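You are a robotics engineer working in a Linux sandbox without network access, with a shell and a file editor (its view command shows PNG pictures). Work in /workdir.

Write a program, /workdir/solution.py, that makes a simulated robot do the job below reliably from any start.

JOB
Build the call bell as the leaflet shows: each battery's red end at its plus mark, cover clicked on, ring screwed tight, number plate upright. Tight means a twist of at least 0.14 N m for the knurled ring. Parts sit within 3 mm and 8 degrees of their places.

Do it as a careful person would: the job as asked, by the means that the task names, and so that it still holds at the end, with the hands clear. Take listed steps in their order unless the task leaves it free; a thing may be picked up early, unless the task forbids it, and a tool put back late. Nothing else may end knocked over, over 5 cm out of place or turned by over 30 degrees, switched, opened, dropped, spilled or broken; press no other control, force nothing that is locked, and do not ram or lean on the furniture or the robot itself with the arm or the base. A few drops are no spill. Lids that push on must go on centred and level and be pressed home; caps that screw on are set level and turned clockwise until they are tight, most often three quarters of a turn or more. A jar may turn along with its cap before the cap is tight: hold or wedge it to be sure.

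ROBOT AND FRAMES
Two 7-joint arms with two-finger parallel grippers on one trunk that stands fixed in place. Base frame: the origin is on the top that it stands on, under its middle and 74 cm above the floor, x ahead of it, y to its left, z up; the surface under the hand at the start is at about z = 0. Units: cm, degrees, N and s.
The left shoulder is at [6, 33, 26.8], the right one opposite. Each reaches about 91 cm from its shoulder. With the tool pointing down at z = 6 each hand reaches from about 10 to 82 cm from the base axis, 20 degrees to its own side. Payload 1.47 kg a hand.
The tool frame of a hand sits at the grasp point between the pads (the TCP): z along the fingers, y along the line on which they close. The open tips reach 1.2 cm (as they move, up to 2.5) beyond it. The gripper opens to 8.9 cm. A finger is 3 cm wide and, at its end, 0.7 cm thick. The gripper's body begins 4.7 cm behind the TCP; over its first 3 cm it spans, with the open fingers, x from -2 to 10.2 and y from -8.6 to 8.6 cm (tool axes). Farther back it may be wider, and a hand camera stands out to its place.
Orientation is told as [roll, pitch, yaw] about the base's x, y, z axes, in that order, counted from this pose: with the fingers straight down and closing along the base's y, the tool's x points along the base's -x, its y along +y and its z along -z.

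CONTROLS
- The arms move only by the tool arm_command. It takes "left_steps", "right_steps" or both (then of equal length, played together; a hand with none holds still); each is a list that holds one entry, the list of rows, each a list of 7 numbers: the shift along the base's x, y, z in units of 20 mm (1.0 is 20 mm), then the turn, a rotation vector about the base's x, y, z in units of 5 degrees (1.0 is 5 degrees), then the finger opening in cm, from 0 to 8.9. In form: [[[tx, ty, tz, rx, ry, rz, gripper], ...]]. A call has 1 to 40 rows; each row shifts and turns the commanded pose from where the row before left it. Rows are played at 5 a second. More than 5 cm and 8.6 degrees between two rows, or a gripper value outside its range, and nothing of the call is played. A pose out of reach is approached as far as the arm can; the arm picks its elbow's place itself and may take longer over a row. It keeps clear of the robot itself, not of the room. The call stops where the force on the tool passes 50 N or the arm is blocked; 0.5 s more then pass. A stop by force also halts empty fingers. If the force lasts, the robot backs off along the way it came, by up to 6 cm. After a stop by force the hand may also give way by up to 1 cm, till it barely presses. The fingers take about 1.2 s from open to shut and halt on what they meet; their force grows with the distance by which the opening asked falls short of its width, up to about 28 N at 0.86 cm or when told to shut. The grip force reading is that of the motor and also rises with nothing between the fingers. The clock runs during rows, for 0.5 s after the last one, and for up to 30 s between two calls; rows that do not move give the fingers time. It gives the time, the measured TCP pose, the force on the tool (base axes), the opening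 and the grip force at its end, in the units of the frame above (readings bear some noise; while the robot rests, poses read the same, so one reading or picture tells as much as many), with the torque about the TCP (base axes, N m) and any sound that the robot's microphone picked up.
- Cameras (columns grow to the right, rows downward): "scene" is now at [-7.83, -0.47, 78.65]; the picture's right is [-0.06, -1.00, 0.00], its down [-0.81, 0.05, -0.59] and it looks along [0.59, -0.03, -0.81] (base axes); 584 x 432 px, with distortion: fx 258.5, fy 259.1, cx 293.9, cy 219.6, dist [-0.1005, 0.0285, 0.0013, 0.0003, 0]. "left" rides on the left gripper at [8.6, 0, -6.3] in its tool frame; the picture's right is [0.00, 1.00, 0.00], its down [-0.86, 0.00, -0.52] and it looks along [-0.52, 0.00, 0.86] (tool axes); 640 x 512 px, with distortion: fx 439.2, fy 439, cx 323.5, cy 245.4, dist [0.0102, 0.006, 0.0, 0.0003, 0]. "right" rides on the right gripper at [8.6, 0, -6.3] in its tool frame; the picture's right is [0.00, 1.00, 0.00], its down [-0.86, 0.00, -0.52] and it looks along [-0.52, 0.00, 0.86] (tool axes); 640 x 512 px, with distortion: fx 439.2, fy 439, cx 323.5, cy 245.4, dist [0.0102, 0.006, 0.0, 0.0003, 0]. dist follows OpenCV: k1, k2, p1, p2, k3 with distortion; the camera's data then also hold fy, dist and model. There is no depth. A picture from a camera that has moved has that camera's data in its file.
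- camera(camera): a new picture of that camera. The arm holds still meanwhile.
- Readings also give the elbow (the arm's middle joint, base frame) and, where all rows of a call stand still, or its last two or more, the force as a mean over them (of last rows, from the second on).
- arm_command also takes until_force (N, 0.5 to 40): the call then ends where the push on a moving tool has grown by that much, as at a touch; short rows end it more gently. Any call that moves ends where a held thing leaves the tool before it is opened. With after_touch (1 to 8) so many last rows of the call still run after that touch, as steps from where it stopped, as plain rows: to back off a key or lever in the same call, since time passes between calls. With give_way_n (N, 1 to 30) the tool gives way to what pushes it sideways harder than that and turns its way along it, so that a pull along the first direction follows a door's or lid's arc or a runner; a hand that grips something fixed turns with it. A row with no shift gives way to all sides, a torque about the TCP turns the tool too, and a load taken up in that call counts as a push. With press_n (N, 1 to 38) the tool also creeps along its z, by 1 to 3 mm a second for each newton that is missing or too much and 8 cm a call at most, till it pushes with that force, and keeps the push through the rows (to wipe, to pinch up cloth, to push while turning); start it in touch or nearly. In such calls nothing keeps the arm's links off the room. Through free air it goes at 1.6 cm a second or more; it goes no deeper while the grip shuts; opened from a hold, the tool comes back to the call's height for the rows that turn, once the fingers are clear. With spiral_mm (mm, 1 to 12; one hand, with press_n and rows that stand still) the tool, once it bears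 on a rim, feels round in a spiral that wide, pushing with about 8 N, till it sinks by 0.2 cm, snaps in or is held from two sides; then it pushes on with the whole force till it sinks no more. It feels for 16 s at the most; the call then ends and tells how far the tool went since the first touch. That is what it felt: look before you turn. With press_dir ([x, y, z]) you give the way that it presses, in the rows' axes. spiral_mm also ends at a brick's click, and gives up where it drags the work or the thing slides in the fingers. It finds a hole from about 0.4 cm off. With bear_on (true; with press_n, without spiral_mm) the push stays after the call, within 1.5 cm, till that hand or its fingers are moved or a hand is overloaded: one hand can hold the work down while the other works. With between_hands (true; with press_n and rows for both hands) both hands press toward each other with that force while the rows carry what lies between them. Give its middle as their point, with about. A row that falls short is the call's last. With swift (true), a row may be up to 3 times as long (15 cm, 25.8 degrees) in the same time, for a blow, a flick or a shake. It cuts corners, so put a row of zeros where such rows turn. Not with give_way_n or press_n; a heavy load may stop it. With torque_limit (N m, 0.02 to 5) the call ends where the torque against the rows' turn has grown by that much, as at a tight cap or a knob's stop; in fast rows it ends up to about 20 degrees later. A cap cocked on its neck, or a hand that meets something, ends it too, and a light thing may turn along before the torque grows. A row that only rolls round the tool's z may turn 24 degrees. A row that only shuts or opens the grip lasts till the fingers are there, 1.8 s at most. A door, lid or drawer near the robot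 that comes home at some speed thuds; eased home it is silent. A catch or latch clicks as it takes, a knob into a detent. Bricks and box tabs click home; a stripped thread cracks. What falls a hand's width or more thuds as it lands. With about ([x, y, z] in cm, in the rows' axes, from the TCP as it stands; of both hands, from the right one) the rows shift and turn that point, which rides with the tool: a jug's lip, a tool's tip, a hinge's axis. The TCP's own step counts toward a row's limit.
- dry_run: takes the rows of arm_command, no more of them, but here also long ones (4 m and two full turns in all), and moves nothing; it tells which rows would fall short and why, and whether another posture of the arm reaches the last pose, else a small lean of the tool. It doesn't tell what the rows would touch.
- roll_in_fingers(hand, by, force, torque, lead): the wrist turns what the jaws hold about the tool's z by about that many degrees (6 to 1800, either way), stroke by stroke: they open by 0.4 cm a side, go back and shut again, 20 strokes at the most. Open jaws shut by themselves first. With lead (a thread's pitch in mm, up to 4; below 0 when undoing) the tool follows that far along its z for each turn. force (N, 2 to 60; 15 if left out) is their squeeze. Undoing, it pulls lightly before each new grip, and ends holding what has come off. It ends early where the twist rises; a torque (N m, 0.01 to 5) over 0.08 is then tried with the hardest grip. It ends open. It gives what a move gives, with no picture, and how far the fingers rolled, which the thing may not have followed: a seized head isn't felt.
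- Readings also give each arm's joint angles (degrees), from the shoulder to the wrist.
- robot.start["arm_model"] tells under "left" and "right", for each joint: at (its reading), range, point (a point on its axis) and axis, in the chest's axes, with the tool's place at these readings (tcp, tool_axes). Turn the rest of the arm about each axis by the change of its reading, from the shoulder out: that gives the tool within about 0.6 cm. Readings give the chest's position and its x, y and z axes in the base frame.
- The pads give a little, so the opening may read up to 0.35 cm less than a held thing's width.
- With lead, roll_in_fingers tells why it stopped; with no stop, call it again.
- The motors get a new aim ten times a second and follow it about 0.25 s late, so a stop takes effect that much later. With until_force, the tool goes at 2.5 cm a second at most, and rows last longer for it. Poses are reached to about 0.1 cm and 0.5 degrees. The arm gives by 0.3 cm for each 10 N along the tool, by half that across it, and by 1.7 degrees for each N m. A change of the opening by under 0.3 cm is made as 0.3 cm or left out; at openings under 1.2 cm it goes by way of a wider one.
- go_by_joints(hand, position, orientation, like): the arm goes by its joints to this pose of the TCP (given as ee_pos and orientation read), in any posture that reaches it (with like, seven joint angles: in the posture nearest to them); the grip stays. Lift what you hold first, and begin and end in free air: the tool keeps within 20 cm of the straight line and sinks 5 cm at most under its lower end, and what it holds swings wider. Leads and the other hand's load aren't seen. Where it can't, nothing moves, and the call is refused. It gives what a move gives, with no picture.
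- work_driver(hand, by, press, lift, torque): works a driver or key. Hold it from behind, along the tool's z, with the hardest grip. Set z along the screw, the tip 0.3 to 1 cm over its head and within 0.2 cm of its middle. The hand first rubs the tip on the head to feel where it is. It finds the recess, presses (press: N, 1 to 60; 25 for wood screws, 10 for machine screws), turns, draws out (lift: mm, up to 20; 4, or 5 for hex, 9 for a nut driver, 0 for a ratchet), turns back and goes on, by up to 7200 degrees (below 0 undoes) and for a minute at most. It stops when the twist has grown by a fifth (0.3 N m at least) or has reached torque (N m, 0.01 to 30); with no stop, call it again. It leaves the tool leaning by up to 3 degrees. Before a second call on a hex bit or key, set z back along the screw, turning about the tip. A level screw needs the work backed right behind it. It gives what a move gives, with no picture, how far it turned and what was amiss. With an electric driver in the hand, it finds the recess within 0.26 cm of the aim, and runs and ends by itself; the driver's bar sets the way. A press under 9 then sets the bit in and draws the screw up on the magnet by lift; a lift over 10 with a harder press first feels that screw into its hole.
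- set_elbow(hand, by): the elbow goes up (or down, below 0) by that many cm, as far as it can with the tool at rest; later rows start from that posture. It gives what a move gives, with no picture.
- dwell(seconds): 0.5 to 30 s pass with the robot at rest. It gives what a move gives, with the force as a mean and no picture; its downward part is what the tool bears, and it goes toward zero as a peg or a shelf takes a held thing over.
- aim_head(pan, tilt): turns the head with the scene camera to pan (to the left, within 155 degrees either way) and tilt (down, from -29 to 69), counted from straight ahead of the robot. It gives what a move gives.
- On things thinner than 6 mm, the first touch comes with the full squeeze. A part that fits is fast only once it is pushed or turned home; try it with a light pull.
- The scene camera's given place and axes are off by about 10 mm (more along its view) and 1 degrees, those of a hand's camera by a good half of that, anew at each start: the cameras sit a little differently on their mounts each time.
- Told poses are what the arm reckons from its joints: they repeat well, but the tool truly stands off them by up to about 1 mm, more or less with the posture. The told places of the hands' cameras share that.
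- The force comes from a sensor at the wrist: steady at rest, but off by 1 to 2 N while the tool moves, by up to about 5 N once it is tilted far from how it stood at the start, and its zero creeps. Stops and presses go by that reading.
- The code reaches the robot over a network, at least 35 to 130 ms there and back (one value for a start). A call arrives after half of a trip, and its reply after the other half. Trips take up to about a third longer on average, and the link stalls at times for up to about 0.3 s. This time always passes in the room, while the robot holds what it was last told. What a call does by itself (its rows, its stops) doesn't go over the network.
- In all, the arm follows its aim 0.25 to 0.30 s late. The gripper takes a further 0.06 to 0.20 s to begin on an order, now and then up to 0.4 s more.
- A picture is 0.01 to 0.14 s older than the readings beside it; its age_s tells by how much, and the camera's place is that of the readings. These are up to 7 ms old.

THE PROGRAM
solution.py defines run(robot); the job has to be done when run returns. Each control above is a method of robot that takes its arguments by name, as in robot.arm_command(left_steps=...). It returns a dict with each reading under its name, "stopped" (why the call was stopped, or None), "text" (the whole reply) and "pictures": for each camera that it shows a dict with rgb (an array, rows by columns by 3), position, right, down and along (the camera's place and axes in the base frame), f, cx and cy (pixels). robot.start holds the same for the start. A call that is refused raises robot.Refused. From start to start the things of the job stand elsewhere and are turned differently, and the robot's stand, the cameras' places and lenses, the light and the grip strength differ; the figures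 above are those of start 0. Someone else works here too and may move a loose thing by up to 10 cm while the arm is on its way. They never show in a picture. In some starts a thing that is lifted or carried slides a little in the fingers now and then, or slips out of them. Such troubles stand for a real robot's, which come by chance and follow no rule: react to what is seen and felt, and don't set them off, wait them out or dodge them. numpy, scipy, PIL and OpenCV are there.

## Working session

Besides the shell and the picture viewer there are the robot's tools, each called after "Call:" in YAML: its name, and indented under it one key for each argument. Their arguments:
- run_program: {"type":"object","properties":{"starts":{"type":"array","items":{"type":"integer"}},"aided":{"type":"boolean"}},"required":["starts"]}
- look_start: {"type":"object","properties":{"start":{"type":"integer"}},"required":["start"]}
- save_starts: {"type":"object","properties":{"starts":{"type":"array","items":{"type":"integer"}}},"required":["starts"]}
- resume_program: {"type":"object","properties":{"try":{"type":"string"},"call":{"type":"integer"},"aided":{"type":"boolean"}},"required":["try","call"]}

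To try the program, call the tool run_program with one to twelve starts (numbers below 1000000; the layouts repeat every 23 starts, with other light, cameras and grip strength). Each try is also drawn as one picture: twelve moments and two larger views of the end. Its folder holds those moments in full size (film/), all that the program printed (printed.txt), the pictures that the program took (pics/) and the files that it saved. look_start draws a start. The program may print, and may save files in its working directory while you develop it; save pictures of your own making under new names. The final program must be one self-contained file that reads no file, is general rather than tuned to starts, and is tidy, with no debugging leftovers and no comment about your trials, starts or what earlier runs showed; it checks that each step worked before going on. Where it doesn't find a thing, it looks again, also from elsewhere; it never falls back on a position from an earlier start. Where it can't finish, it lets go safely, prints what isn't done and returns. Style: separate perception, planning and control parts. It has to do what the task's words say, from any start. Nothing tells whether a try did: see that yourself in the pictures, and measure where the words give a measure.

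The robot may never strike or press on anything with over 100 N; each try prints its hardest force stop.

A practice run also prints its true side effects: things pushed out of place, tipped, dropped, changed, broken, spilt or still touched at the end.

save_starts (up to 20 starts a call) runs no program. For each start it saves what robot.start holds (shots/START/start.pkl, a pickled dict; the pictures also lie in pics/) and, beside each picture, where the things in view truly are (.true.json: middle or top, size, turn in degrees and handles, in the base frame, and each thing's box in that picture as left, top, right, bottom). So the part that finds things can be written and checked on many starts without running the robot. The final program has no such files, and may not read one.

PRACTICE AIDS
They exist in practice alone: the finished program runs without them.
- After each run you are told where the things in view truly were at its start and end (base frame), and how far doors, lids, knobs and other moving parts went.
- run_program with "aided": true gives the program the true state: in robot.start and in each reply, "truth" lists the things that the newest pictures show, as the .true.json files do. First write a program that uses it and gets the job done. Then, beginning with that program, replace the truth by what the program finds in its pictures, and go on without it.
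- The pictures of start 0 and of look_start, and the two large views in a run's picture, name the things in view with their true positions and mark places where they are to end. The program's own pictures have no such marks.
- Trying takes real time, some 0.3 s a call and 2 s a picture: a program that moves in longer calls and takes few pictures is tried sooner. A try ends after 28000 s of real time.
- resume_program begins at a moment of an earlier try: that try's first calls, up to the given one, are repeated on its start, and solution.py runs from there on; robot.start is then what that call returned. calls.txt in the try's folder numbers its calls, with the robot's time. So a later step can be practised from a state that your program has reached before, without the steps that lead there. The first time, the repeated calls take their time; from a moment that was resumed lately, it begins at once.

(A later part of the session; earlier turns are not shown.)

```bash
cd /workdir && cat src/g_job.py src/e_control.py
```

```text
# ======================================================================================
# The job: building the bell
# ======================================================================================

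STEPS = ("battery", "battery", "cover", "module", "button", "ring", "plate")
ON_SEAT = {"battery": (0.4, 1.1, 16), "cover": (0.3, 1.0, 8), "module": (0.22, 0.2, 6), "button": (0.27, 0.2, 15),
           "ring": (0.25, 0.3, 5), "plate": (0.3, 0.4, 5)}
TIGHT_RING = shift(*COLLAR, 1.5)
TIGHT_TWIST, TWIST_LIMIT = 0.17, 0.24  # N m


class Builder:
    """Fits the parts one after the other, and checks each."""

    def __init__(self, robot):
        self.link, self.world = Link(robot), World()
        self.planner = Planner(self.world, [Arm(self.link, "left"), Arm(self.link, "right")])
        self.mover = Mover(self.planner)
        self.scout = Scout(self.link, self.mover)
        self.foot = self.scout.foot
        self.seats, self.todo, self.restaged = {}, list(STEPS), set()

    def build(self):
        self.seats = seats(self.scout.survey())
        while self.todo:
            part = self.world.first(self.todo[0])
            if part is None:
                raise Trouble(f"no {self.todo[0]} was found")
            self.scout.mount(part, self.fit(part))
            self.todo.pop(0)

    def fit(self, part):
        """Brings a part to its seat and makes it fast there, over again where that fails; returns the seat."""
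        failures = 0
        for _ in range(24):
            arm = self.mover.active
            try:
                if arm.load is None:
                    if failures % 3 == 2:
                        self.scout.check_boards()
                    self.scout.locate(part, self.seats[part.kind])
                    seat = self.seat_under(part)
                    if seat is not None and not self.jammed(part, failures):
                        return self.fasten(part, seat)
                    arm, failures, self.link.heard = self.pick(part), 0, ""
                if failures >= (1 if arm.slid else 2) or not self.put(arm):
                    self.set_aside(arm)
                failures = 0
            except Lost:
                raise
            except Trouble as trouble:
                print(f"{part.kind}: {trouble}")
                failures += 1
        raise Trouble(f"the {part.kind} could not be fitted")

    def goals(self, part):
        """The poses in which a part may go in; the plate, printed on both faces, keeps its front unless it fell."""
        goals = [goal for seat in self.seats[part.kind] for goal in alike(part, self.foot.frame @ seat)]
        return goals[:1] if part.kind == "plate" and part.upright else goals

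    def seat_under(self, part):
        """The seat in which the part sits, or on which it only needs to be pressed home; else None."""
        for seat in self.seats[part.kind]:
            side, height, angle = misfit(part, self.foot.frame @ seat)
            print("   misfit %.2f %.2f %.1f" % (side, height, angle))  # DEV
            if all(np.array([side, height, angle]) < ON_SEAT[part.kind]) and height > -0.6:
                return seat
        return None

    @staticmethod
    def jammed(part, failures):
        """Whether to take a battery out of its bay again: if it is cocked, or if pressing has failed."""
        return part.kind == "battery" and (failures + (angle_between(part.up, UP) > 10)) % 2 == 1

    def regrip_cost(self, part):
        """What it counts to put a part down for a better grip, of which there is little hope a second time."""
        return 20 if part in self.restaged or part.kind == "plate" else 6

    def pick(self, part):
        """Takes a part with the arm and the grip that suit it best; returns the arm."""
        places = self.planner.free_places(part, self.foot)
        plans = self.planner.transfers(self.mover.by_turns(), part, self.goals(part), places, self.regrip_cost(part))
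        print("plans", [(p.arm.hand, round(p.cost, 1), p.grip.cost) for p in plans[:4]])  # DEV
        for _, arm, grip, joints in plans[:6]:
            try:
                self.scout.prepare(arm)
                arm.open(grip.wide)
                self.mover.travel(arm, [joints])
                break
            except NoWay:
                continue
        else:
            raise Trouble("there is no way to get hold of it")
        self.scout.check_part(arm, part)
        grasp = part.frame @ grip.grasp
        above = pose(PICK_LIFT * part.up) @ grasp
        try:
            arm.settle(above)
            if arm.feel(grasp, 1.5, 5) > 0.25:
                raise Trouble("the fingers met something on the way down")
            arm.open(0.0)
            if not arm.holds(grip.width):
                raise Trouble("the fingers did not close on it")
        except Trouble:
            arm.shunned.append(joints)
            arm.open(grip.wide)
            arm.line(above, 6)
            raise
        offset = apply(inverse(arm.tool), grasp[:3, 3]) * (1, 0, 1)
        arm.load, arm.grip, arm.hold = part, grip, pose(offset) @ grip.hold
        self.scout.note_load(arm)
        arm.line(shift(z=HANDLING[part.kind].sag) @ above, 5)
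        return arm

    def put(self, arm):
        """Brings the load to its seat; tells whether its grip would do for that."""
        part = arm.load
        cost, goal, joints = self.planner.placing(arm, part, arm.grip, self.goals(part), arm.hold)
        print("   placing %.1f" % cost)  # DEV
        if arm.grip.by_ends or cost > self.regrip_cost(part) + 1:
            return False
        seat, entry = inverse(self.foot.frame) @ goal, HANDLING[part.kind].entry
        self.mover.travel(arm, [joints])
        for height in (entry + 0.5, entry + 0.3):
            self.scout.check_foot(arm, self.scout.check_load(arm))
            goal = self.foot.frame @ seat @ inverse(arm.hold)
            self.lower(arm, goal, height)
        self.insert(arm, goal)
        self.let_go(arm)
        return True

    @staticmethod
    def lower(arm, goal, height):
        """Centres the tool over its goal and lets it down to that height above it; comes up again if that fails."""
        hover = HANDLING[arm.load.kind].hover
        try:
            arm.settle(pose(goal[:3, 3] * (1, 1, 0) + UP * max(arm.tool[2, 3], goal[2, 3] + height), goal[:3, :3]))
            arm.settle(shift(z=height) @ goal)
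        except Trouble:
            arm.slid = True
            arm.rise(max(goal[2, 3] + hover - arm.tool[2, 3], 1.0))
            raise

    def insert(self, arm, goal):
        """Lowers the load into its seat, feeling for the way in where it catches."""
        handling = HANDLING[arm.load.kind]
        height = touch = arm.feel(shift(z=-1.0) @ goal) - 1.0
        print("   first touch %.2f" % height)  # DEV
        if height > 0.2:
            height = arm.wiggle_in(handling.push) - goal[2, 3]
            print("   after spiral %.2f" % height)  # DEV
        sunk_in = arm.load.kind == "plate" and 0.8 < touch - height < 1.2 and height < 0.8
        if not (sunk_in or -0.45 < height < handling.enough):
            arm.line(shift(z=handling.hover) @ goal, 5)
            raise Trouble("it did not go into its seat")

    def let_go(self, arm):
        part = arm.unload()
        arm.open(arm.grip.loose)
        arm.rise(part.heights.max() - apply(arm.tool, fingertip_points(arm.grip.loose))[:, 2].min() + 2.0)

    def set_aside(self, arm):
        """Puts the load down on a free place; an upright plate, which would fall, only settles in the fingers."""
        part, places = arm.load, self.planner.free_places(arm.load, self.foot)
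        for hold in (arm.hold, arm.hold, arm.hold, arm.grip.hold):
            cost, goal, joints = self.planner.shelving(arm, part, arm.grip, places, hold)
            with suppress(NoWay):
                self.mover.travel(arm, [joints] if cost < np.inf else [])
                break
        else:
            raise Trouble("there is no free place for it")
        self.restaged.add(part)
        goal = goal @ inverse(hold)
        if arm.feel(shift(z=1.5) @ goal, 2.5) < 0.2:
            arm.feel(shift(z=-1.5) @ goal, 0.8)
        if part.kind != "plate" or not part.upright:
            return self.let_go(arm)
        arm.unload()
        arm.open(1.25)
        arm.feel(goal, 2.5)
        arm.open(0.0)
        arm.load, arm.hold = part, inverse(arm.tool) @ standing(*part.frame[:2, 3], 0, yaw_of(part.frame))
        self.scout.note_load(arm, 0.8)
        arm.rise(PICK_LIFT + HANDLING[part.kind].sag)

    def set_down(self, arm):
        """Puts the load down on whatever is right below it."""
        arm.feel(shift(z=-arm.load.heights.min() - 0.6) @ arm.tool, 2.0)
        self.let_go(arm)

    def fasten(self, part, seat):
        """Does what a part needs once it is on its seat; returns the seat in which it ends."""
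        if part.kind == "ring":
            self.tighten(part)
            return TIGHT_RING
        if part.kind in ("battery", "cover"):
            self.press_home(part, seat)
        self.seats[part.kind] = [other for other in self.seats[part.kind] if other is not seat]
        return seat

    def press_home(self, part, seat):
        """Presses on the middle of a part with the shut fingertips, and checks that it is down."""
        arm = self.mover.active
        top = apply(self.foot.frame @ seat, part.shape.top * UP)
        presses = self.planner.presses(arm, top, [part])
        arm.open(0.0)
        tool = presses[self.mover.travel(arm, [joints for _, joints in presses])][0]
        arm.settle(shift(z=1.5) @ tool)
        arm.feel(shift(z=-0.3) @ tool)
        arm.press(30)
        if part.kind == "cover" and "snap" not in self.link.heard:
            arm.press(40)
        print("   pressed %.2f" % (arm.tool[2, 3] - tool[2, 3]), self.link.heard)  # DEV
        arm.line(shift(z=3) @ tool, 4)
        arm.open(5.0)
        self.scout.locate(part, [])
        side, height, angle = misfit(part, self.foot.frame @ seat)
        print("   misfit %.2f %.2f %.1f" % (side, height, angle))  # DEV
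        if side > 0.25 or height > 0.2 or angle > 6:
            raise Trouble("it is not home yet")

    def tighten(self, ring):
        """Screws the ring down, stroke by stroke, till it stands a firm twist or has twice stopped the hand."""
        grip = Grip(ring)
        opening, turned, at_limit = grip.width + 0.75, 0, False
        for _ in range(14):
            ring.frame = self.foot.frame @ shift(*COLLAR, max(1.9 - 0.4 * turned / 800, 1.7))
            plans = [(*self.planner.stroke(arm, ring, grip, opening), arm) for arm in self.mover.by_turns()]
            angle, tool, joints, arm = max(plans, key=lambda plan: plan[0] + 120 * (plan[3] is self.mover.active))
            if angle < 45:
                raise Trouble("no hand has room to turn it")
            self.scout.prepare(arm)
            arm.open(opening)
            grasp = inverse(self.foot.frame) @ tool
            self.mover.travel(arm, [joints])
            self.scout.check_foot(arm, self.scout.snap(arm))
            tool = self.foot.frame @ grasp
            arm.settle(shift(z=2.0) @ tool)
            try:
                if arm.feel(tool, 1.5, 5) > 0.3:
                    raise Trouble("the fingers met something on the way down")
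                arm.open(0.0)
                if not arm.holds(grip.width):
                    raise Trouble("the fingers did not close on it")
                twist = arm.screw(angle, TWIST_LIMIT)
            finally:
                arm.open(opening)
                arm.rise(4.0)
            turned += angle
            print("   stroke", angle, turned, "twist %.2f" % (twist or 0))  # DEV
            if twist is not None:
                if twist > TIGHT_TWIST or at_limit:
                    return
                at_limit = True
        raise Trouble("it does not get tight")

    def finish(self):
        """Lets go of what is still held and takes the hands clear."""
        arm = self.mover.active
        for step in (self.set_aside, self.set_down):
            with suppress(Trouble):
                if arm.load is not None:
                    step(arm)
        with suppress(Trouble):
            self.mover.park()


def run(robot):
    builder = Builder(robot)
    try:
        builder.build()
        print("The call bell is built.")
    except Exception as trouble:
        print(f"Not done: {', '.join(builder.todo)} ({trouble})")
    builder.finish()
# ======================================================================================
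# Control
# ======================================================================================

STILL, CLOCKWISE = np.zeros(6), np.array([0.0, 0, 0, 0, 0, -1])
ROW_UNITS, MOST_ROWS = np.array([2, 2, 2, 5, 5, 5]), 40
GIVE = 0.05  # cm by which the arm yields to each newton
DOWNWARD = [0.0, 0.0, -1.0]


class Link:
    """The line to the robot; it keeps the newest readings and what the microphone has picked up."""

    def __init__(self, robot):
        self.robot, self.readings = robot, robot.start
        self.heard = ""

    def call(self, name, **arguments):
        try:
            reply = getattr(self.robot, name)(**arguments)
        except self.robot.Refused as refusal:
            raise NoWay(f"{name} was refused: {refusal}") from None
        if "left_ee_pos" in reply:
            self.readings = reply
        self.heard += " ".join(line for line in reply["text"].splitlines() if line.startswith("heard"))
        return reply


class Arm:
    """One arm with its gripper, and what that holds.

    It remembers postures: those it has passed, those it was refused, and those it shuns since they led to nothing.
    """

    FLIP = turn(y=180)

    def __init__(self, link, hand):
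        self.link, self.hand = link, hand
        self.chain = Chain(link.robot.start, hand)
        self.rest, self.trail, self.refused, self.shunned = self.joints, [], [], []
        self.order = WIDE_OPEN
        self.load = self.grip = self.hold = None
        self.slid = False

    def read(self, name):
        return np.array(self.link.readings[f"{self.hand}_{name}"], float)

    @property
    def tool(self):
        axes = Rotation.from_euler("xyz", self.read("orientation"), degrees=True).as_matrix()
        return pose(self.read("ee_pos"), axes) @ self.FLIP

    @property
    def joints(self):
        return self.read("joint angles")

    @property
    def opening(self):
        return float(self.read("grip_width"))

    def holds(self, width, excess=0.35):
        """Whether the fingers have halted on something of that width."""
        return max(width - 0.65, 0.12) < self.opening < width + excess

    def unload(self):
        """Gives up the load, and returns it."""
        part, self.load = self.load, None
        part.imprint = None
        return part

    def track_load(self):
        """Keeps the load's pose with the tool's, and notices when it has gone."""
        if self.load is not None:
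            self.load.frame = self.tool @ self.hold
            if not self.holds(self.grip.width, np.inf):
                part = self.unload()
                part.frame, part.astray = standing(*part.middle[:2], 0, yaw_of(part.frame)), True
                raise Trouble(f"the {part.kind} slipped out of the fingers")

    def play(self, steps, **options):
        """Plays rows of shifts and turns; tells why they were stopped, or None."""
        rows = [[*step, float(self.order)] for step in (np.array(steps, float) / ROW_UNITS).tolist()]
        for first in range(0, len(rows), MOST_ROWS):
            options[f"{self.hand}_steps"] = [rows[first:first + MOST_ROWS]]
            stopped = self.link.call("arm_command", **options)["stopped"]
            self.track_load()
            if stopped:
                return stopped
        return None

    def line(self, goal, speed=10.0, **options):
        """Moves the tool straight to the goal at about speed cm a second."""
        offset, spin = difference(goal, self.tool)
        count = int(np.ceil(max(np.linalg.norm(offset) * 5 / speed, np.linalg.norm(spin) / 5, 1)))
        return self.play([np.r_[offset, spin] / count] * count + [STILL], **options)

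    def rise(self, height, speed=6.0):
        return self.line(shift(z=height) @ self.tool, speed)

    def settle(self, goal):
        """Moves to the goal in free air and corrects what is left."""
        for _ in range(3):
            offset, spin = difference(goal, self.tool)
            if np.linalg.norm(offset * (1, 1, 0.4)) < 0.06 and np.linalg.norm(spin) < 0.6:
                break
            if self.line(goal, 3.0, until_force=12):
                raise Trouble(f"the {self.hand} hand met something on its way")
        offset, spin = difference(goal, self.tool)
        if np.linalg.norm(offset) > 0.3 or np.linalg.norm(spin) > 3:
            raise NoWay(f"the {self.hand} arm fell short")

    def feel(self, goal, speed=0.6, force=4.5):
        """Moves slowly towards the goal till something is touched; tells how far above the goal the tool ends."""
        self.line(goal, speed, until_force=force)
        return self.tool[2, 3] - goal[2, 3]

    def press(self, force):
        """Pushes down ever harder, up to that force."""
        self.line(shift(z=-1.5 * GIVE * force - 0.9) @ self.tool, 0.5, until_force=force)

    def screw(self, angle, limit):
        """Turns clockwise with a light push; if the twist comes to the limit, nips up and tells the last twist."""
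        idle = self.read("moment")[2]
        if not self.play([6 * CLOCKWISE] * (angle // 6), press_n=9, torque_limit=limit):
            return None
        for _ in range(3):
            if self.read("moment")[2] - idle < 1.2 * limit:
                self.play([0.6 * CLOCKWISE] * 2 + [STILL] * 2)
        return self.read("moment")[2] - idle

    def wiggle_in(self, force):
        """Feels round for the way in, pushes down with that force and eases off; tells how low the tool came."""
        idle = self.read("ft_force")[2]
        self.play([STILL] * 10, press_n=force, press_dir=DOWNWARD, spiral_mm=2.5)
        height = self.tool[2, 3]
        self.play([np.r_[GIVE * np.clip(self.read("ft_force")[2] - idle - 2, 0, 50) * UP, 0, 0, 0] / 2] * 2)
        return height

    def open(self, opening):
        self.order = min(opening, WIDE_OPEN)
        if abs(self.opening - self.order) > 0.1:
            self.play([STILL] * 2)

    def go(self, joints):
        """Goes to a posture by the joints, in ever shorter legs where that is refused; notes where it cannot go."""
        tool = self.chain.forward(joints)[0][0]
        angles = Rotation.from_matrix((tool @ self.FLIP)[:3, :3]).as_euler("xyz", degrees=True)
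        try:
            stopped = self.link.call("go_by_joints", hand=self.hand, position=tool[:3, 3].tolist(),
                                     orientation=angles.tolist(), like=joints.tolist())["stopped"]
        except NoWay:
            if np.linalg.norm((joints - self.joints) * SWAY) < 36:
                self.refused.append(joints)
                raise
            self.go((self.joints + joints) / 2)
            return self.go(joints)
        self.trail.append(self.joints)
        self.track_load()
        if stopped or np.linalg.norm(self.tool[:3, 3] - tool[:3, 3]) > 1.5:
            self.refused.append(joints)
            raise NoWay(f"the {self.hand} arm did not get there")


class Mover:
    """Takes one arm at a time through free air; the other one waits at its rest."""

    def __init__(self, planner):
        self.planner, self.arms = planner, planner.arms
        self.active = self.arms[0]

    def clear_view(self):
        """Lifts both hands and takes them to rests at the sides."""
        for arm in self.arms:
            arm.rise(max(0.0, 38 - arm.tool[2, 3]), 12)
            arm.rest = arm.joints
        for arm in reversed(self.arms):
            self.follow(arm, [REST])
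            arm.rest, arm.refused = arm.joints, []

    def follow(self, arm, postures):
        """Goes to the first of the postures to which there is a clear way; tells which one that was."""
        for index, joints in enumerate(postures[:6]):
            for _ in range(4):
                stops = self.planner.route(arm, joints)
                if stops is None:
                    break
                with suppress(NoWay):
                    for stop in stops:
                        arm.go(stop)
                    return index
            arm.shunned.append(joints)
        raise NoWay(f"there is no clear way for the {arm.hand} arm")

    def park(self):
        if np.abs(self.active.joints - self.active.rest).max() > 10:
            self.follow(self.active, [self.active.rest])

    def travel(self, arm, postures):
        if arm is not self.active and len(postures):
            self.park()
            self.active = arm
        return self.follow(arm, postures)

    def by_turns(self):
        """The arms, the working one first."""
        return sorted(self.arms, key=lambda arm: arm is not self.active)
```

```bash
cd /workdir && cat src/b_models.py; cat src/c2_search.py
```

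```text
# ======================================================================================
# Models: the things of the kit, the gripper and the arms
# ======================================================================================

OVER = turn(y=180)


class Falls:
    """What a part is like when it has fallen: the turns that lead to its other lies, and its paint in those.

    pattern gives points on one face that show edges, by which that face is told from its like.
    """

    def __init__(self, turns=(), pattern=(), paint=None):
        self.turns, self.pattern, self.paint = turns, np.reshape(pattern, (-1, 3)), paint


class Shape:
    """What a kind of thing is made of, in its own frame.

    solids show their edges, marks are outlines on them, studs only stand in the way;
    paint gives points that look like each colour from above and from the sides;
    a soft shape shows only its silhouette; mistakes are the turns by which a first guess may be off;
    a round shape has an axis, 0 for x or 2 for z.
    """

    def __init__(self, solids, paint, marks=(), studs=(), soft=False, mistakes=(0,), axis=None, falls=Falls()):
        self.solids, self.marks, self.studs = list(solids), list(marks), list(studs)
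        self.paint = {colour: np.array(points, float) for colour, points in paint.items()}
        self.soft, self.mistakes, self.axis, self.falls = soft, mistakes, axis, falls
        self.corners = np.concatenate([piece.corners() for piece in self.solids or self.marks])
        self.middle = (self.corners.min(0) + self.corners.max(0)) / 2
        self.top = self.corners[:, 2].max()
        self.reach = np.linalg.norm(self.corners - self.middle, axis=1).max()
        self.skin = np.concatenate([piece.skin(1.2) for piece in self.solids or self.marks])
        self.lies = [np.eye(4)] + [self.resting(fall) for fall in falls.turns]

    def resting(self, frame):
        """That pose, shifted so that the shape rests on the level zero with its middle above the origin."""
        return shift(*-apply(frame, self.middle)[:2], -apply(frame, self.corners)[:, 2].min()) @ frame


def around(centre, half):
    return centre - half, centre + half


def rings(*circles):
    return np.concatenate([radius * circle(12) + height * UP for radius, height in circles])


def spread_over(half_x, half_y, heights, count=5):
    return grid(np.linspace(-half_x, half_x, count), np.linspace(-half_y, half_y, count), heights)


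HOLDER, COLLAR, SLOT = (3.7, -1.2), (-3.7, -1.2), (0.0, 3.9)
FLOOR = 1.4
BAYS = (HOLDER[0] - 1.35, HOLDER[0] + 1.35)


def posts(bays, y, zs):
    """The eight posts that keep two batteries from rolling."""
    return [Box(around(bay + dx, 0.15), around(y + dy, 0.3), zs)
            for bay, dx, dy in grid(bays, (-0.9, 0.9), (-1.8, 1.8))]


def foot_shape(fitted=()):
    """The foot with the parts that have been fitted to it, given as pairs of a shape and its seat."""
    base = Box(around(0, 7.46), around(0, 4.97), (0.22, 1.3))
    holder = Box(around(HOLDER[0], 2.46), around(HOLDER[1], 2.86), (FLOOR, 1.66))
    slot = Box(around(SLOT[0], 3.25), around(SLOT[1], 0.6), (FLOOR, 2.35))
    mouth = Mark(grid(around(SLOT[0], 2.96), around(SLOT[1], 0.3), [2.35])[[0, 1, 3, 2, 0]])
    solids, studs = [base, holder, slot, Drum(2.36, (FLOOR, 1.96), COLLAR, 2.02)], posts(BAYS, HOLDER[1], (1.7, 2.4))
    studs += [Box(around(bay, 0.45), around(HOLDER[1] + end, 0.1), (1.7, 2.7))
              for bay, end in grid(BAYS, (-2.62, 2.62))]
    top = spread_over(6.7, 4.2, [1.3], 7)
    top = top[(holder.distance(top) > 1.0) & (np.linalg.norm(top[:, :2] - COLLAR, axis=1) > 3.0 * bool(fitted))]
    paint = {"dark": top} if fitted else {"dark": top, "white": spread_over(1.9, 0.8, [1.7], 4) + (*HOLDER, 0)}
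    for shape, seat in fitted:
        (solids if "grey" in shape.paint else studs).extend(solid.moved(seat) for solid in shape.solids)
        if "grey" in shape.paint:
            paint["grey"] = apply(seat, shape.paint["grey"])
    return Shape(solids, paint, [mouth], studs, mistakes=(0, 60, 120, 180, 240, 300) if fitted else (0,))


def battery_shape():
    """A battery that lies along x, with its red end ahead."""
    axle = shift(z=0.7) @ turn(y=90)
    paint = {"dark": apply(axle, rings((0.35, -2), (0.35, -1), (0.35, 0.1))),
             "red": apply(axle, rings((0.35, 1.4), (0.35, 2)))}
    return Shape([Drum(0.68, zs).moved(axle) for zs in ((-2.44, 0.83), (0.83, 2.44))], paint, axis=0)


def leaflet_shape():
    """A sheet that faces -y and leans back on its stand."""
    sheet = Box(around(0, 21), around(0, 0.05), (0, 30.4)).moved(shift(y=-9.65) @ turn(x=-30))
    props = Box(around(0, 21), around(0, 0.05), (0, 26.5)).moved(shift(y=9.65) @ turn(x=9))
    face = grid(np.linspace(-19.5, 19.5, 9), [0], np.linspace(-14, 14, 7))
    return Shape([sheet, Box(around(0, 21), around(0, 9.65), (0, 0.1))], {"print": apply(sheet.frame, face)},
                 studs=[props], mistakes=(0, -25, 25, 180))


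def fingers_shape():
    """The wide open fingers in the tool frame, with the outline that they show to the hand camera."""
    lines = np.array([[(-1.603, 4.523, -1.48), (-1.611, 4.523, 0.52)], [(-0.903, 4.523, 1.216), (0.997, 4.523, 1.224)],
                      [(1.397, 4.72, 1.214), (1.397, 5.08, 1.214)], [(1.514, 5.216, 0.632), (1.517, 5.216, -0.168)]])
    return Shape([], {"dark": grid((-1.1, 0, 1.1), (-4.55, 4.55), (-1, 0, 0.9))},
                 [Mark(line * (1, side, 1)) for line in lines for side in (-1, 1)])


def cover_shape():
    rim = Mark(grid(around(0, 2.57), around(0, 2.97), [0])[[0, 1, 3, 2, 0]]).skin(0.4)
    falls = Falls([OVER, turn(x=90), turn(x=-90), turn(y=90), turn(y=-90)], rim,
                  {"drab": spread_over(2.4, 2.8, [0.4, 1.8], 4)})
    return Shape([Box(around(0, 2.78), around(0, 3.18), (0, 2.15))], {"grey": spread_over(2.4, 2.8, [2.15])},
                 mistakes=range(0, 180, 30), falls=falls)


def plate_shape():
    heading = grid(np.linspace(-1.8, 1.8, 10), (-0.24, 0.24), (4.7, 5.2))
    margins = np.r_[grid((-2.4, 2.4), [0], (1.5, 2.5, 3.5)), spread_over(2.4, 0, [0.4])[::5]]
    writing = np.r_[heading[::3], grid([0], [0], (2, 3, 4))]
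    return Shape([Box(around(0, 2.88), around(0, 0.24), (0, 5.98))],
                 {"cream": spread_over(2.5, 0, [1.6, 3.5, 5.5, 5.9])},
                 falls=Falls([turn(x=90), turn(x=-90)], heading, {"blank": margins, "ink": writing}))


SHAPES = {
    "fingers": fingers_shape(),
    "foot": foot_shape(),
    "battery": battery_shape(),
    "cover": cover_shape(),
    "module": Shape([Drum(1.95, (0.08, 1.6)), Drum(0.29, (1.6, 2.0))],
                    {"green": rings((1.65, 0.35), (1.65, 1.3), (1, 1))}, axis=2,
                    falls=Falls([OVER, turn(y=-90)], rings((0.9, 1.6), (1.2, 1.6), (1.5, 1.6)))),
    "button": Shape([Drum(1.96, (0.03, 0.18)), Drum(1.56, (0.18, 1.44))],
                    {"red": rings((1.7, 0.1), (1.3, 1.2), (1, 0.5))}, soft=True, axis=2,
                    falls=Falls([OVER, turn(y=-106)], rings((0.15, 1.44), (0.3, 1.44), (0.45, 1.44)))),
    "ring": Shape([Drum(2.8, (0.03, 2.18), bore=1.65)],
                  {"brass": rings((2.5, 0.4), (2.5, 1.9), (2.05, 2.15))}, axis=2,
                  falls=Falls([OVER, turn(y=-90)], 2.45 * circle(36))),
    "plate": plate_shape(),
    "battery board": Shape([Box(around(0, 6.96), around(0, 9.47), (0, 0.96))], {"wood": spread_over(6.2, 8.7, [1], 7)},
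                           studs=posts((-2.5, 2.5), -5, (1, 1.7)), mistakes=(0, 45, 90, 135)),
    "parts board": Shape([Box(around(0, 8.46), around(0, 9.46), (0, 0.96)),
                          Box(around(0, 3.23), around(7.5, 0.58), (1, 1.97))],
                         {"wood": spread_over(7.7, 8.7, [1], 7)}, mistakes=range(0, 360, 45)),
    "leaflet": leaflet_shape(),
}
PARTS = ("battery", "cover", "module", "button", "ring", "plate")
STAND = shift(0, 7.5, 1.0)


class Thing:
    """A thing on the table, as far as the robot knows it.

    While it is held, the imprint stands for its outline. A part that is astray may lie in any way.
    """

    def __init__(self, kind, frame=np.eye(4)):
        self.kind, self.shape, self.frame = kind, SHAPES[kind], frame
        self.score, self.imprint, self.astray = 0.0, None, False

    def at(self, frame):
        """The same thing in another pose."""
        result = copy.copy(self)
        result.frame = frame
        return result

    @property
    def middle(self):
        return apply(self.frame, self.shape.middle)

    @property
    def lie(self):
        """The one of the shape's lies that is nearest to its pose."""
        return max(self.shape.lies, key=lambda lie: lie[2, :3] @ self.frame[2, :3])

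    @property
    def upright(self):
        return self.lie is self.shape.lies[0]

    @property
    def up(self):
        """The way that leads off the face on which it lies."""
        return self.frame[:3, :3] @ self.lie[2, :3]

    @property
    def heights(self):
        return apply(self.frame, self.shape.corners)[:, 2]

    def distance(self, points):
        local = apply(inverse(self.frame), points)
        return np.min([solid.distance(local) for solid in self.shape.solids + self.shape.studs], axis=0)

    def may_hide(self, eye, points):
        rays, to_middle = unit(points - eye), self.middle - eye
        return (np.linalg.norm(np.cross(rays, to_middle), axis=1) < self.shape.reach + 1).any()

    def hides(self, eye, points, swell):
        back = inverse(self.frame)
        eye, points = apply(back, eye), apply(back, points)
        return np.any([solid.hides(eye, points, swell) for solid in self.shape.solids + self.shape.studs], axis=0)


class World:
    """All that has been found on the table; up to the height unseen, there may be more."""

    def __init__(self):
        self.things = []
        self.cloth = None
        self.unseen = 28.0

    def all(self, *kinds):
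        return [thing for thing in self.things if thing.kind in kinds]

    def first(self, kind):
        return next(iter(self.all(kind)), None)

    def besides(self, *things):
        return [thing for thing in self.things if thing not in things]


MAST = [Drum(4.8, (0, 4.8)), Drum(4.2, (4.8, 8)),
        Box((-14, 7.1), (-2.6, 2.6), (8, 10.8)), Box((-10, 2.2), (-2.2, 2.2), (10.8, 70))]
EASY_RANGE = np.array([(-170, 170), (-63, 110), (-90, 90), (29, 170), (-170, 170), (-90, 170), (-166, 166)])
WIDE_OPEN = 8.9
PAD_HALF = 1.55
CAMERA_MOUNT = shift(8.6, 0, -6.3) @ turn(y=-31.1) @ turn(z=90)


def tip_depth(opening):
    """How far the fingertips reach beyond the TCP; they swing on links."""
    return np.sqrt(5.5 ** 2 - ((opening - 1.9) / 2) ** 2) - 3.0


def finger_boxes(opening):
    tip, inner = tip_depth(opening), opening / 2
    boxes = []
    for side in (-1, 1):
        boxes.append(Box(around(0, PAD_HALF), side * np.array([inner, inner + 0.7]), (tip - 4.2, tip)))
        boxes.append(Box((-0.95, 0.95), side * np.array([inner + 0.7, inner + 1.25]), (tip - 4.2, tip - 1.0)))
    return boxes


def link_boxes(opening):
    tip, inner = tip_depth(opening), opening / 2
    return [Box((-1.9, 1.9), side * np.array([inner + 0.3, inner + 3.0]), (-4.7, tip - 3.4)) for side in (-1, 1)]


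def body_boxes(opening):
    knuckle = 5.5 + 0.35 * opening
    return link_boxes(opening) + [
        Box((-3.4, 3.4), (-5.2, 5.2), (-15, -4.7)), Box((-1.9, 1.9), (-knuckle, knuckle), (-9, -4.5)),
        Box((3.4, 11.1), (-1.9, 1.9), (-9.6, -5.5)), Box((-5.8, -3.4), (-2.5, 2.5), (-11, -7))]


@lru_cache
def fingertip_points(opening):
    """Points close together on the ends of the fingers, in the tool frame."""
    points = np.concatenate([box.skin(0.27) for box in finger_boxes(opening)[::2]])
    return points[points[:, 2] > tip_depth(opening) - 1.4]


@lru_cache
def gripper_points(opening):
    """Points on the fingers and points on the rest of the gripper, in the tool frame."""
    fingers = np.concatenate([box.skin(0.8) for box in finger_boxes(opening)])
    body = np.concatenate([box.skin(3.5) for box in body_boxes(opening)])
    return fingers[fingers[:, 2] > tip_depth(opening) - 3], body


class Chain:
    """The kinematics of one arm."""

    def __init__(self, start, hand):
        model = start["arm_model"][hand]
        chest = pose(start["chest position"], np.transpose(start["chest axes"]))
        self.zero = np.array(model["at"], float)
        self.limits = np.clip(np.array(model["range"], float) + (6, -6), EASY_RANGE[:, :1], EASY_RANGE[:, 1:])
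        self.points = apply(chest, model["point"])
        self.axes = unit(np.array(model["axis"], float) @ chest[:3, :3].T)
        self.tool = chest @ pose(model["tcp"], Rotation.from_matrix(np.transpose(model["tool_axes"])).as_matrix())
        self.shoulder = self.points[0]
        self.column = [Drum(radius, zs, self.shoulder[:2])
                       for radius, zs in ((6.4, (0, 1.3)), (5.0, (1.3, 14)), (6.5, (14, 33)))]

    def forward(self, joints):
        """For each row of joint angles: the tool's pose, the joints' places and their axes."""
        angles = np.radians(np.atleast_2d(joints) - self.zero)
        frames = np.tile(np.eye(4), (len(angles), 1, 1))
        points, axes = [], []
        for point, axis, angle in zip(self.points, self.axes, angles.T):
            points.append(frames[:, :3, :3] @ point + frames[:, :3, 3])
            axes.append(frames[:, :3, :3] @ axis)
            cross = np.cross(np.eye(3), axis)
            step = np.tile(np.eye(4), (len(angles), 1, 1))
            angle = angle[:, None, None]
            step[:, :3, :3] += np.sin(angle) * cross + (1 - np.cos(angle)) * (cross @ cross)
            step[:, :3, 3] = point - step[:, :3, :3] @ point
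            frames = frames @ step
        return frames @ self.tool, np.stack(points, 1), np.stack(axes, 1)

    def solve(self, tools, seeds, free_rounds=0):
        """Joint angles near the seeds for each tool pose, and whether they reach it.

        For the first free_rounds, the last joint may go round past its stop.
        """
        joints = np.array(np.broadcast_to(seeds, (len(tools), 7)), float)
        at_stop = np.zeros(joints.shape, bool)
        for index in range(20 + free_rounds):
            now, points, axes = self.forward(joints)
            spin = Rotation.from_matrix(tools[:, :3, :3] @ now[:, :3, :3].swapaxes(1, 2)).as_rotvec()
            error = np.c_[tools[:, :3, 3] - now[:, :3, 3], 20 * spin]
            ease = np.where(at_stop, 0.01, [1, 1, 0.3, 1, 0.6, 1, 1])
            rates = np.concatenate([np.cross(axes, now[:, None, :3, 3] - points), 20 * axes], 2) * ease[..., None]
            gram = rates.swapaxes(1, 2) @ rates + 0.5 * np.eye(6)
            step = np.degrees((rates @ np.linalg.solve(gram, error[..., None]))[..., 0]) * ease
            wanted = joints + step * np.minimum(1, 20 / np.maximum(np.abs(step).max(1, keepdims=True), 1e-9))
            joints = np.clip(wanted, *self.limits.T)
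            if index < free_rounds:
                joints[:, 6] = wanted[:, 6] = (wanted[:, 6] + 180) % 360 - 180
            at_stop = joints != wanted
        return joints, (np.linalg.norm(error, axis=1) < 0.1) & (np.abs(joints[:, 2]) < 75)

    def postures(self, tools):
        """Joint angles with the elbow up for each tool pose; close to the shoulder the wrist is turned over."""
        out = tools[:, :3, 3] - 12 * tools[:, :3, 2] - self.shoulder
        bearing = np.degrees(np.arctan2(out[:, 1], out[:, 0])) * np.sign(self.axes[0, 2])
        joints, reached = np.zeros((len(tools), 7)), np.zeros(len(tools), bool)
        for seed, limit in (((20, 0, 100, 0, 60), np.inf), ((-5, 0, 155, 150, -25), 32), ((-5, 0, 155, -150, -25), 32)):
            todo = ~reached & (np.hypot(out[:, 0], out[:, 1]) < limit)
            if todo.any():
                seeds = np.c_[bearing[todo], np.tile([*seed, 0], (todo.sum(), 1))]
                now, _, axes = self.forward(seeds)
                wanted, has = tools[todo, :3, 0], now[:, :3, 0]
                seeds[:, 6] = np.degrees(np.arctan2((np.cross(has, wanted) * axes[:, 6]).sum(1), (has * wanted).sum(1)))
                joints[todo], reached[todo] = self.solve(tools[todo], seeds, 10)
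        return joints, reached

    def spheres(self, joints):
        """Centres and radii of balls that cover the arm from the upper arm to the flange."""
        tools, points, axes = self.forward(joints)
        elbow, wrist, flange = points[:, 3], points[:, 5], points[:, 6]
        bend = wrist + axes[:, 4] * ((elbow - wrist) * axes[:, 4]).sum(1, keepdims=True)
        centres = [(points[:, 0] + points[:, 2]) / 2, points[:, 2], elbow]
        centres += [bend + share * (wrist - bend) for share in (0, 0.2, 0.4, 0.6, 0.8, 1)]
        centres += [flange - depth * tools[:, :3, 2] for depth in (9.7, 5, 0.5)]
        return np.stack(centres, 1), np.array([8, 8, 9, 7, 6.5, 6.5, 6.5, 7, 7.5, 7, 6, 5.5])

    @lru_cache
    def all_spheres(self, joints):
        """Centres and radii of balls that cover the column, the arm and the gripper in one posture."""
        centres, radii = self.spheres(joints)
        column = grid(*self.shoulder[:2, None], (4, 12, 20, 28))
        hand = apply(self.forward(joints)[0][0], [(0, 0, -9), (8, 0, -8), (0, 0, -1)])
        return np.r_[column, centres[0], hand], np.r_[5.5, 5.5, 7, 7, radii, 9, 4, 7]

    def bodies(self, joints):
        """Convex heaps of points that cover the arm, with its column and its gripper."""
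        centres, radii = self.spheres(joints)
        ball = unit(grid((-1, 0, 1), (-1, 0, 1), (-1, 0, 1)))
        balls = [centre + radius * ball for centre, radius in zip([self.shoulder, *centres[0]], [8, *radii])]
        hand = apply(self.forward(joints)[0][0], np.concatenate(gripper_points(WIDE_OPEN)))
        column = np.concatenate([solid.corners() for solid in self.column])
        return [column, hand] + [np.r_[a, b] for a, b in zip(balls, balls[1:])]


# ======================================================================================
# Perception: searching the pictures for things
# ======================================================================================

def ramp(values, zero, one):
    return np.clip((values - zero) / (one - zero), 0, 1)


def tones(view):
    """Lightness, redness and blueness of each pixel, on a log scale on which the table is zero."""
    logs = np.log((view.rgb * (120 / view.camera.table).astype(np.float32) + 6) / 126)
    return 0.6 * logs[..., 0] + 0.4 * logs[..., 1], logs[..., 0] - logs[..., 1], logs[..., 2] - logs[..., 1]


def likeness(view, colour):
    """How much each pixel looks like that colour, from 0 to 1."""
    if colour not in view.cache:
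        light, red, blue = tones(view)
        pale, ruddy = blue - red, red + 0.45 * blue
        cool = ramp(ruddy, 0.1, 0.04)
        view.cache[colour] = {
            "red": lambda: ramp(ruddy, 0.2, 0.4) * np.maximum(ramp(red + 0.8 * light, 0.2, 0.4), ramp(red, 0.78, 0.95)),
            "cloth": lambda: ramp(ruddy, 0.35, 0.5) * ramp(light, -1.5, -1.2) * ramp(red, 1.0, 0.85),
            "green": lambda: ramp(red, -0.05, -0.18) * ramp(blue, 0.03, -0.08) * ramp(light, 0.55, 0.35),
            "brass": lambda: np.maximum(ramp(blue, -0.28, -0.45) * ramp(red, -0.25, -0.1) * ramp(ruddy, 0.25, 0.1),
                                        ramp(light, 0.4, 0.55) * ramp(pale, 0.1, -0.1)),
            "dark": lambda: ramp(light, -0.25, -0.7) * ramp(ruddy, 0.45, 0.3) * ramp(blue, -0.55, -0.35),
            "white": lambda: ramp(pale, 0.04, 0.12) * ramp(light, -0.4, -0.1),
            "grey": lambda: ramp(pale, 0.02, 0.14) * ramp(light, 0.1, -0.1) * ramp(light, -1.1, -0.8) * cool,
            "drab": lambda: ramp(pale, 0.0, 0.07) * ramp(light, 0.1, -0.1) * ramp(light, -1.3, -1.0) * cool,
            "print": lambda: ramp(pale, 0.04, 0.11) * ramp(light, -1.0, -0.6) * cool,
            "cream": lambda: ramp(pale, -0.24, -0.12) * ramp(light, -0.8, -0.4) * ramp(ruddy, 0.15, 0.08),
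            "table": lambda: ramp(np.abs(light), 0.45, 0.3) * ramp(np.hypot(red, blue), 0.12, 0.08),
            "ink": lambda: lettering(view, light),
            "blank": lambda: likeness(view, "cream") * (1 - likeness(view, "ink")),
            "wood": lambda: (ramp(pale, -0.12, -0.24) * ramp(blue, -0.55, -0.38)
                             * ramp(ruddy, 0.25, 0.12) * ramp(red, 0, 0.08)),
        }[colour]().astype(np.float16)
    return view.cache[colour]


def lettering(view, light):
    """How much each pixel seems to lie among thin dark strokes on a light ground."""
    size = max(2, round(0.55 * view.focal[0] / view.eye[2]))
    strokes = cv2.morphologyEx(light, cv2.MORPH_BLACKHAT, np.ones((2 * size + 1, 2 * size + 1)))
    return cv2.dilate(ramp(strokes, 0.25, 0.5) * ramp(light + strokes, -0.6, -0.3), np.ones((size | 1, size | 1)))


def edge_pixels(view):
    """Which pixels lie on an edge, and for each pixel the direction of the normal."""
    lifted = 16 * np.sqrt(view.rgb + 10)
    dx, dy = cv2.Sobel(lifted, cv2.CV_32F, 1, 0), cv2.Sobel(lifted, cv2.CV_32F, 0, 1)
    xx, xy, yy = (dx * dx).sum(2), (dx * dy).sum(2), (dy * dy).sum(2)
    strength, direction = np.sqrt(xx + yy), 0.5 * np.arctan2(2 * xy, xx - yy)
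    low = max(14.0, 2.8 * float(np.median(strength)))
    slopes = [(4 * strength * wave(direction)).astype(np.int16) for wave in (np.cos, np.sin)]
    return cv2.Canny(*slopes, 4 * low, 7 * low, L2gradient=True) > 0, direction


def edge_distances(view):
    """For eight directions of the normal, each pixel's distance from the nearest edge that runs so."""
    if "edges" not in view.cache:
        edges, direction = edge_pixels(view)
        groups = [edges & (np.cos(2 * direction - k * np.pi / 4) > 0.7) for k in range(8)]
        distances = [cv2.distanceTransform(np.uint8(~group), cv2.DIST_L2, 3) for group in groups]
        view.cache["edges"] = np.minimum(distances, 60).astype(np.float16)
    return view.cache["edges"]


def open_pixels(view, things):
    """The part of the picture that shows neither the robot nor one of the things."""
    mask = np.zeros(view.rgb.shape[:2], np.uint8)
    mask[2:-2, 2:-2] = 1
    bodies = [apply(thing.frame, thing.shape.corners) for thing in things if "board" not in thing.kind]
    bodies += view.robot_bodies
    if view.tool is not None:
        swell = 0.1 if view.camera.calibrated else 1.0
        boxes = finger_boxes(view.opening) + link_boxes(view.opening)
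        bodies += [apply(view.tool, box.corners(swell)) for box in boxes]
    for corners in bodies:
        ahead = apply(inverse(view.frame), corners)[:, 2] > 0.6
        if ahead.any():
            cv2.fillConvexPoly(mask, cv2.convexHull(np.int32(np.rint(view.project(corners[ahead])))), 0)
    return mask


def scatter(frame, pivot, values):
    """Copies of a pose, each shifted and turned about the pivot by a row of values."""
    turns = Rotation.from_rotvec(values[:, 3:], degrees=True).as_matrix()
    frames = np.tile(frame, (len(values), 1, 1))
    frames[:, :3, :3] = turns @ frame[:3, :3]
    frames[:, :3, 3] = pivot + turns @ (frame[:3, 3] - pivot) + values[:, :3]
    return frames


class Search:
    """Looks for a thing in some views, leaving out the other things' pixels and what lies behind its supports."""

    def __init__(self, thing, views, others, supports=(), fallen=False):
        self.thing, self.shape, self.views, self.supports = thing, thing.shape, views, supports
        fallen = fallen or not thing.upright
        self.paint = fallen and self.shape.falls.paint or self.shape.paint
        self.mistakes = range(0, 360, 45) if fallen else self.shape.mistakes
        self.masks = [open_pixels(view, others) for view in views]
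        self.random = np.random.default_rng(0)

    def colour_score(self, frames):
        """For each pose, how well the colours are there where the thing would have them."""
        score = 1.0
        for colour, points in self.paint.items():
            hits, seen = 0.0, 0.15
            for view, mask in zip(self.views, self.masks):
                pixels = view.project(apply(frames, points))
                visible = view.read(mask, pixels)
                hits = hits + (visible * view.read(likeness(view, colour), pixels)).mean(1, dtype=float)
                seen = seen + visible.mean(1)
            score = score * (hits / seen) ** (1 / len(self.paint))
        return score

    def edge_score(self, frames, outlines, slack):
        """For each pose, the share of its outlines that lies within about slack cm of an edge."""
        hits, seen = 0.0, 0.15
        for view, mask, (points, normals) in zip(self.views, self.masks, outlines):
            if len(points):
                pixels = view.project(apply(frames, points))
                bins = np.rint(np.arctan2(normals[:, 1], normals[:, 0]) * 8 / np.pi).astype(int) % 8
                tolerance = max(1.5, slack * view.focal[0] / np.linalg.norm(frames[0, :3, 3] - view.eye))
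                gaps = edge_distances(view)[(bins, *view.indices(pixels))].astype(np.float32)
                visible = view.read(mask, pixels)
                hits = hits + (visible / (1 + (gaps / tolerance) ** 2)).mean(1)
                seen = seen + visible.mean(1)
        return hits / seen

    def outlines(self, thing):
        result = []
        for view in self.views:
            size = thing.shape.reach * view.focal[0] / np.linalg.norm(thing.middle - view.eye)
            result.append(outline(thing, view, self.supports, np.clip(size / 7, 3, 22)))
        return result

    def score(self, thing):
        frames = thing.frame[None]
        return float(np.sqrt(self.colour_score(frames) * self.edge_score(frames, self.outlines(thing), 0.05))[0])

    def refine(self, frame, spread, rounds=12, count=160, axes=np.eye(3)):
        """The best pose near the given one, by drawing poses ever closer around the best ones."""
        thing = self.thing.at(frame)
        root = np.kron(np.eye(2), axes) * spread
        covariance = root @ root.T
        for index in range(rounds):
            if index % 3 == 0:
                outlines = self.outlines(thing)
            values = self.random.normal(size=(count, 6)) @ np.linalg.cholesky(covariance + 1e-8 * np.eye(6)).T
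            frames = scatter(thing.frame, thing.middle, values)
            slack = 0.32 * np.sqrt(np.trace(covariance[:3, :3]))
            scores = self.colour_score(frames) + 1.5 * self.edge_score(frames, outlines, slack)
            best = values[np.argsort(scores)[-count // 9:]]
            thing.frame = scatter(thing.frame, thing.middle, best.mean(0)[None])[0]
            covariance = 0.35 * covariance + 0.65 * best.T @ best / len(best)
        return thing

    def guesses(self, rests, allowed, count, draws=2500):
        """Likely poses, each one of the resting poses shifted and turned on the table, that lie well apart."""
        colour, points = list(self.paint.items())[-1]
        frames = []
        for view, mask in zip(self.views, self.masks):
            rows, columns = np.nonzero((likeness(view, colour) > 0.5) & (mask > 0))
            if len(rows):
                chosen = self.random.integers(len(rows), size=draws)
                turns = scatter(np.eye(4), np.zeros(3), np.c_[np.zeros((draws, 5)), self.random.uniform(0, 360, draws)])
                tries = turns @ np.array(rests)[self.random.integers(len(rests), size=draws)]
                anchors = apply(tries, points[self.random.integers(len(points), size=draws)][:, None])[:, 0]
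                tries[:, :2, 3] += (view.on_level(np.c_[columns, rows][chosen], anchors[:, 2:]) - anchors)[:, :2]
                frames.append(tries[allowed(tries[:, :3, 3])])
        frames = np.concatenate(frames) if frames else np.zeros((0, 4, 4))
        scores = self.colour_score(frames) if len(frames) else np.zeros(0)
        result = []
        while len(result) < count and len(frames) and scores.max() > 0.25:
            result.append(frames[scores.argmax()])
            apart = np.linalg.norm(frames[:, :3, 3] - result[-1][:3, 3], axis=1) > 0.6 * self.shape.reach
            frames, scores = frames[apart], scores[apart]
        return result

    def find(self, rests, allowed, count):
        """Where the views may show the thing."""
        size = 0.12 * self.shape.reach + 0.3
        found = []
        for guess in self.guesses(rests, allowed, count):
            for yaw in self.mistakes:
                start = turned_about(apply(guess, self.shape.middle), yaw * UP, guess)
                thing = self.refine(start, (size, size, 0, 0, 0, 14), 9, 110)
                thing.score = self.score(thing)
                found.append(thing)
        return found
```

```bash
cd /workdir && cat lab2.py e64.py ed.py build.sh final.sh; ls; ls runs 2>/dev/null | tail -5; df -h . | tail -1
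```

```text
import glob,pickle,re,sys,time,os
_src=''.join(l for f in sorted(glob.glob('src/*.py')) for l in open(f) if not l.rstrip().endswith('# DEV'))
exec(compile(_src,'ALL','exec')); open('ALL','w').write(_src)
np.set_printoptions(precision=2,suppress=True,linewidth=200)
def tool_of(l,h): return pose(l[h+'_ee_pos'],Rotation.from_euler('xyz',l[h+'_orientation'],degrees=True).as_matrix())@turn(y=180)
class Run:
    def __init__(s,run):
        s.d='runs/'+run if not run.startswith('runs') else run; s.cams={}
        st=pickle.load(open(s.d+'/start.pkl','rb')); s.st=st; s.ch={h:Chain(st,h) for h in('left','right')}
    def view(s,n):
        d=pickle.load(open(s.d+'/v%03d.pkl'%n,'rb')); f=s.d+'/v%03d.png'%n; d['picture']['rgb']=cv2.imread(f)[:,:,::-1]
        c=d['camera']; l=d['last']; ch=s.ch
        s.cams.setdefault(c,Camera(None if c=='scene' else inverse(tool_of(l,c))@told_pose(d['picture'])))
        v=View(s.cams[c],d['picture'],l.get(c+'_grip_width'),[m.corners() for m in MAST if c!="scene"]+[b for h in ch for b in ch[h].bodies(np.array(l[h+'_joint angles']))[:1 if h==c else None]])
        v.name=c; v.file=f; v.last=l; return v
    def first(s,cal=False):
        o=s.view(1); o.camera.table=table_colour([o]); V=[s.view(n) for n in range(2,6)]
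        if cal: calibrate(V[0].camera,V)
        else: V[0].camera.table=table_colour(V)
        return o,V
def draw(view,things,others=(),gamma=.7):
    im=(255*(cv2.imread(view.file)/255.)**gamma).astype(np.uint8)
    for t in things:
        P,_=outline(t,view,[o for o in others if o is not t])
        for u in view.project(apply(t.frame,P)) if len(P) else (): cv2.circle(im,tuple(int(x*16) for x in u),20,(255,255,0),-1,cv2.LINE_AA,4)
    return im
def mont(ims,c,size,out='m1.png'):
    ims=[cv2.resize(i,size,interpolation=cv2.INTER_AREA) for i in ims]; ims+=[ims[0]*0]*(-len(ims)%c)
    cv2.imwrite(out,np.vstack([np.hstack(ims[i:i+c]) for i in range(0,len(ims),c)]))
exec(open('lab2.py').read())
from scipy.spatial import ConvexHull
ims=[]
for run in sorted(glob.glob('runs/03[5678]_*'))[int(sys.argv[1])::2]:
    if not os.path.exists(run+'/v005.pkl'): continue
    r=Run(run); o,V=r.first(True); t=time.time()
    F=sightings(Thing('leaflet'),V+[o],[],within_reach,[0.0],4); L=F[0]
    false=max([f.score for f in F if np.linalg.norm(f.middle-L.middle)>3 or abs((yaw_of(f.frame)-yaw_of(L.frame)+180)%360-180)>10]+[0])
    before=L.frame; sh=fit_edges(L,V,[],ON_TABLE,(8,5,3,1.5))
    P=find_top(o,[L]); H=ConvexHull(P[:,:2]); over=lambda p:(p[...,:2]@H.equations[:,:2].T+H.equations[:,2]).max(-1)
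    worst={}
    for l in open(run+'/log.txt'):
        m=re.search(r' go ([lr]) .* q (\[.*?\])',l)
        if m:
            ch=r.ch['left' if m[1]=='l' else 'right']; q=np.array(eval(m[2]),float)[None]
            hand=apply(ch.forward(q)[0],np.concatenate(gripper_points(8.9)))[0]; c,rad=ch.spheres(q)
            worst.setdefault(m[1],[]).append((over(hand).max(),(over(c[0])+rad).max()))
    W={k:np.array(v) for k,v in worst.items()}
    print(run[5:],int(run.split('start')[1])%23,L.frame[:2,3].round(1),round(yaw_of(L.frame)),'%.2f/%.2f'%(L.score,false),'d%.1f'%np.linalg.norm((before-L.frame)[:2,3]),'area',int(H.volume/100),{k:(int(v[0,0]),*v.max(0).astype(int).tolist()) for k,v in W.items()},flush=True)
    im=draw(o,[L]); pts=np.concatenate([np.linspace(a,b,9) for a,b in zip(P[H.vertices],np.roll(P[H.vertices],-1,0))]); cv2.polylines(im,[np.int32(o.project(pts))],True,(0,255,0),2); ims.append(im)
mont(ims,6,(250,185),'m%d.png'%(int(sys.argv[1])+1))
import sys
def ed(f,*pairs):
    f='src/'+f if not f.startswith('/') else f
    s=open(f).read()
    for a,b in zip(pairs[::2],pairs[1::2]):
        if s.count(a)!=1: print('!!',s.count(a),f,a[:70]); continue
        s=s.replace(a,b)
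    open(f,'w').write(s)
#!/bin/sh
cat src/*.py dev.py > solution.py && python -m py_compile solution.py && python -m pyflakes solution.py 2>/dev/null | head
#!/bin/sh
python - <<'PY'
import glob
parts=[''.join(l for l in open(f) if not l.rstrip().endswith('# DEV')).strip('\n') for f in sorted(glob.glob('src/*.py'))]
open('solution.py','w').write('\n\n\n'.join(parts)+'\n')
PY
python -m py_compile solution.py && wc -l solution.py
ALL
__pycache__
an1.py
an2.py
an3.py
build.sh
bundle.py
cal.pkl
collect.py
colours.pkl
data.py
dev.py
dev_drop.py
dev_plain.py
e1.py
e10.py
e11.py
e12.py
e13.py
e14.py
e15.py
e16.py
e17.py
e18.py
e19.py
e2.py
e20.py
e21.py
e22.py
e23.py
e3.py
e30.py
e31.py
e32.py
e33.py
e34.py
e35.py
e4.py
e40.py
e41.py
e42.py
e43.py
e44.py
e45.py
e46.py
e47.py
e5.py
e50.py
e51.py
e6.py
e60.py
e61.py
e62.py
e63.py
e64.py
e7.py
e8.py
e9.py
ed.py
final.sh
kin0.py
lab.py
lab2.py
lg.py
lint.py
m1.png
m2.png
mont.py
o1.txt
o2.txt
p1.py
pics
runs
s1.txt
s2.txt
sc.py
shots
show.py
sim.py
solution.py
src
src_v1
src_v2
src_v3
src_v4
src_v5
src_v6
src_v7
src_v8
src_v9
st.py
start0
t.py
t2.py
t3.py
t4.py
t5.py
t6.py
t7.py
t8.py
t9.py
tab.py
tb.py
tp.py
tr.py
v
x1.py
xlib.py
038_start232
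038_start234
038_start235
038_start244
038_start258
/dev/vda        252G   13G   69G  16% /
```

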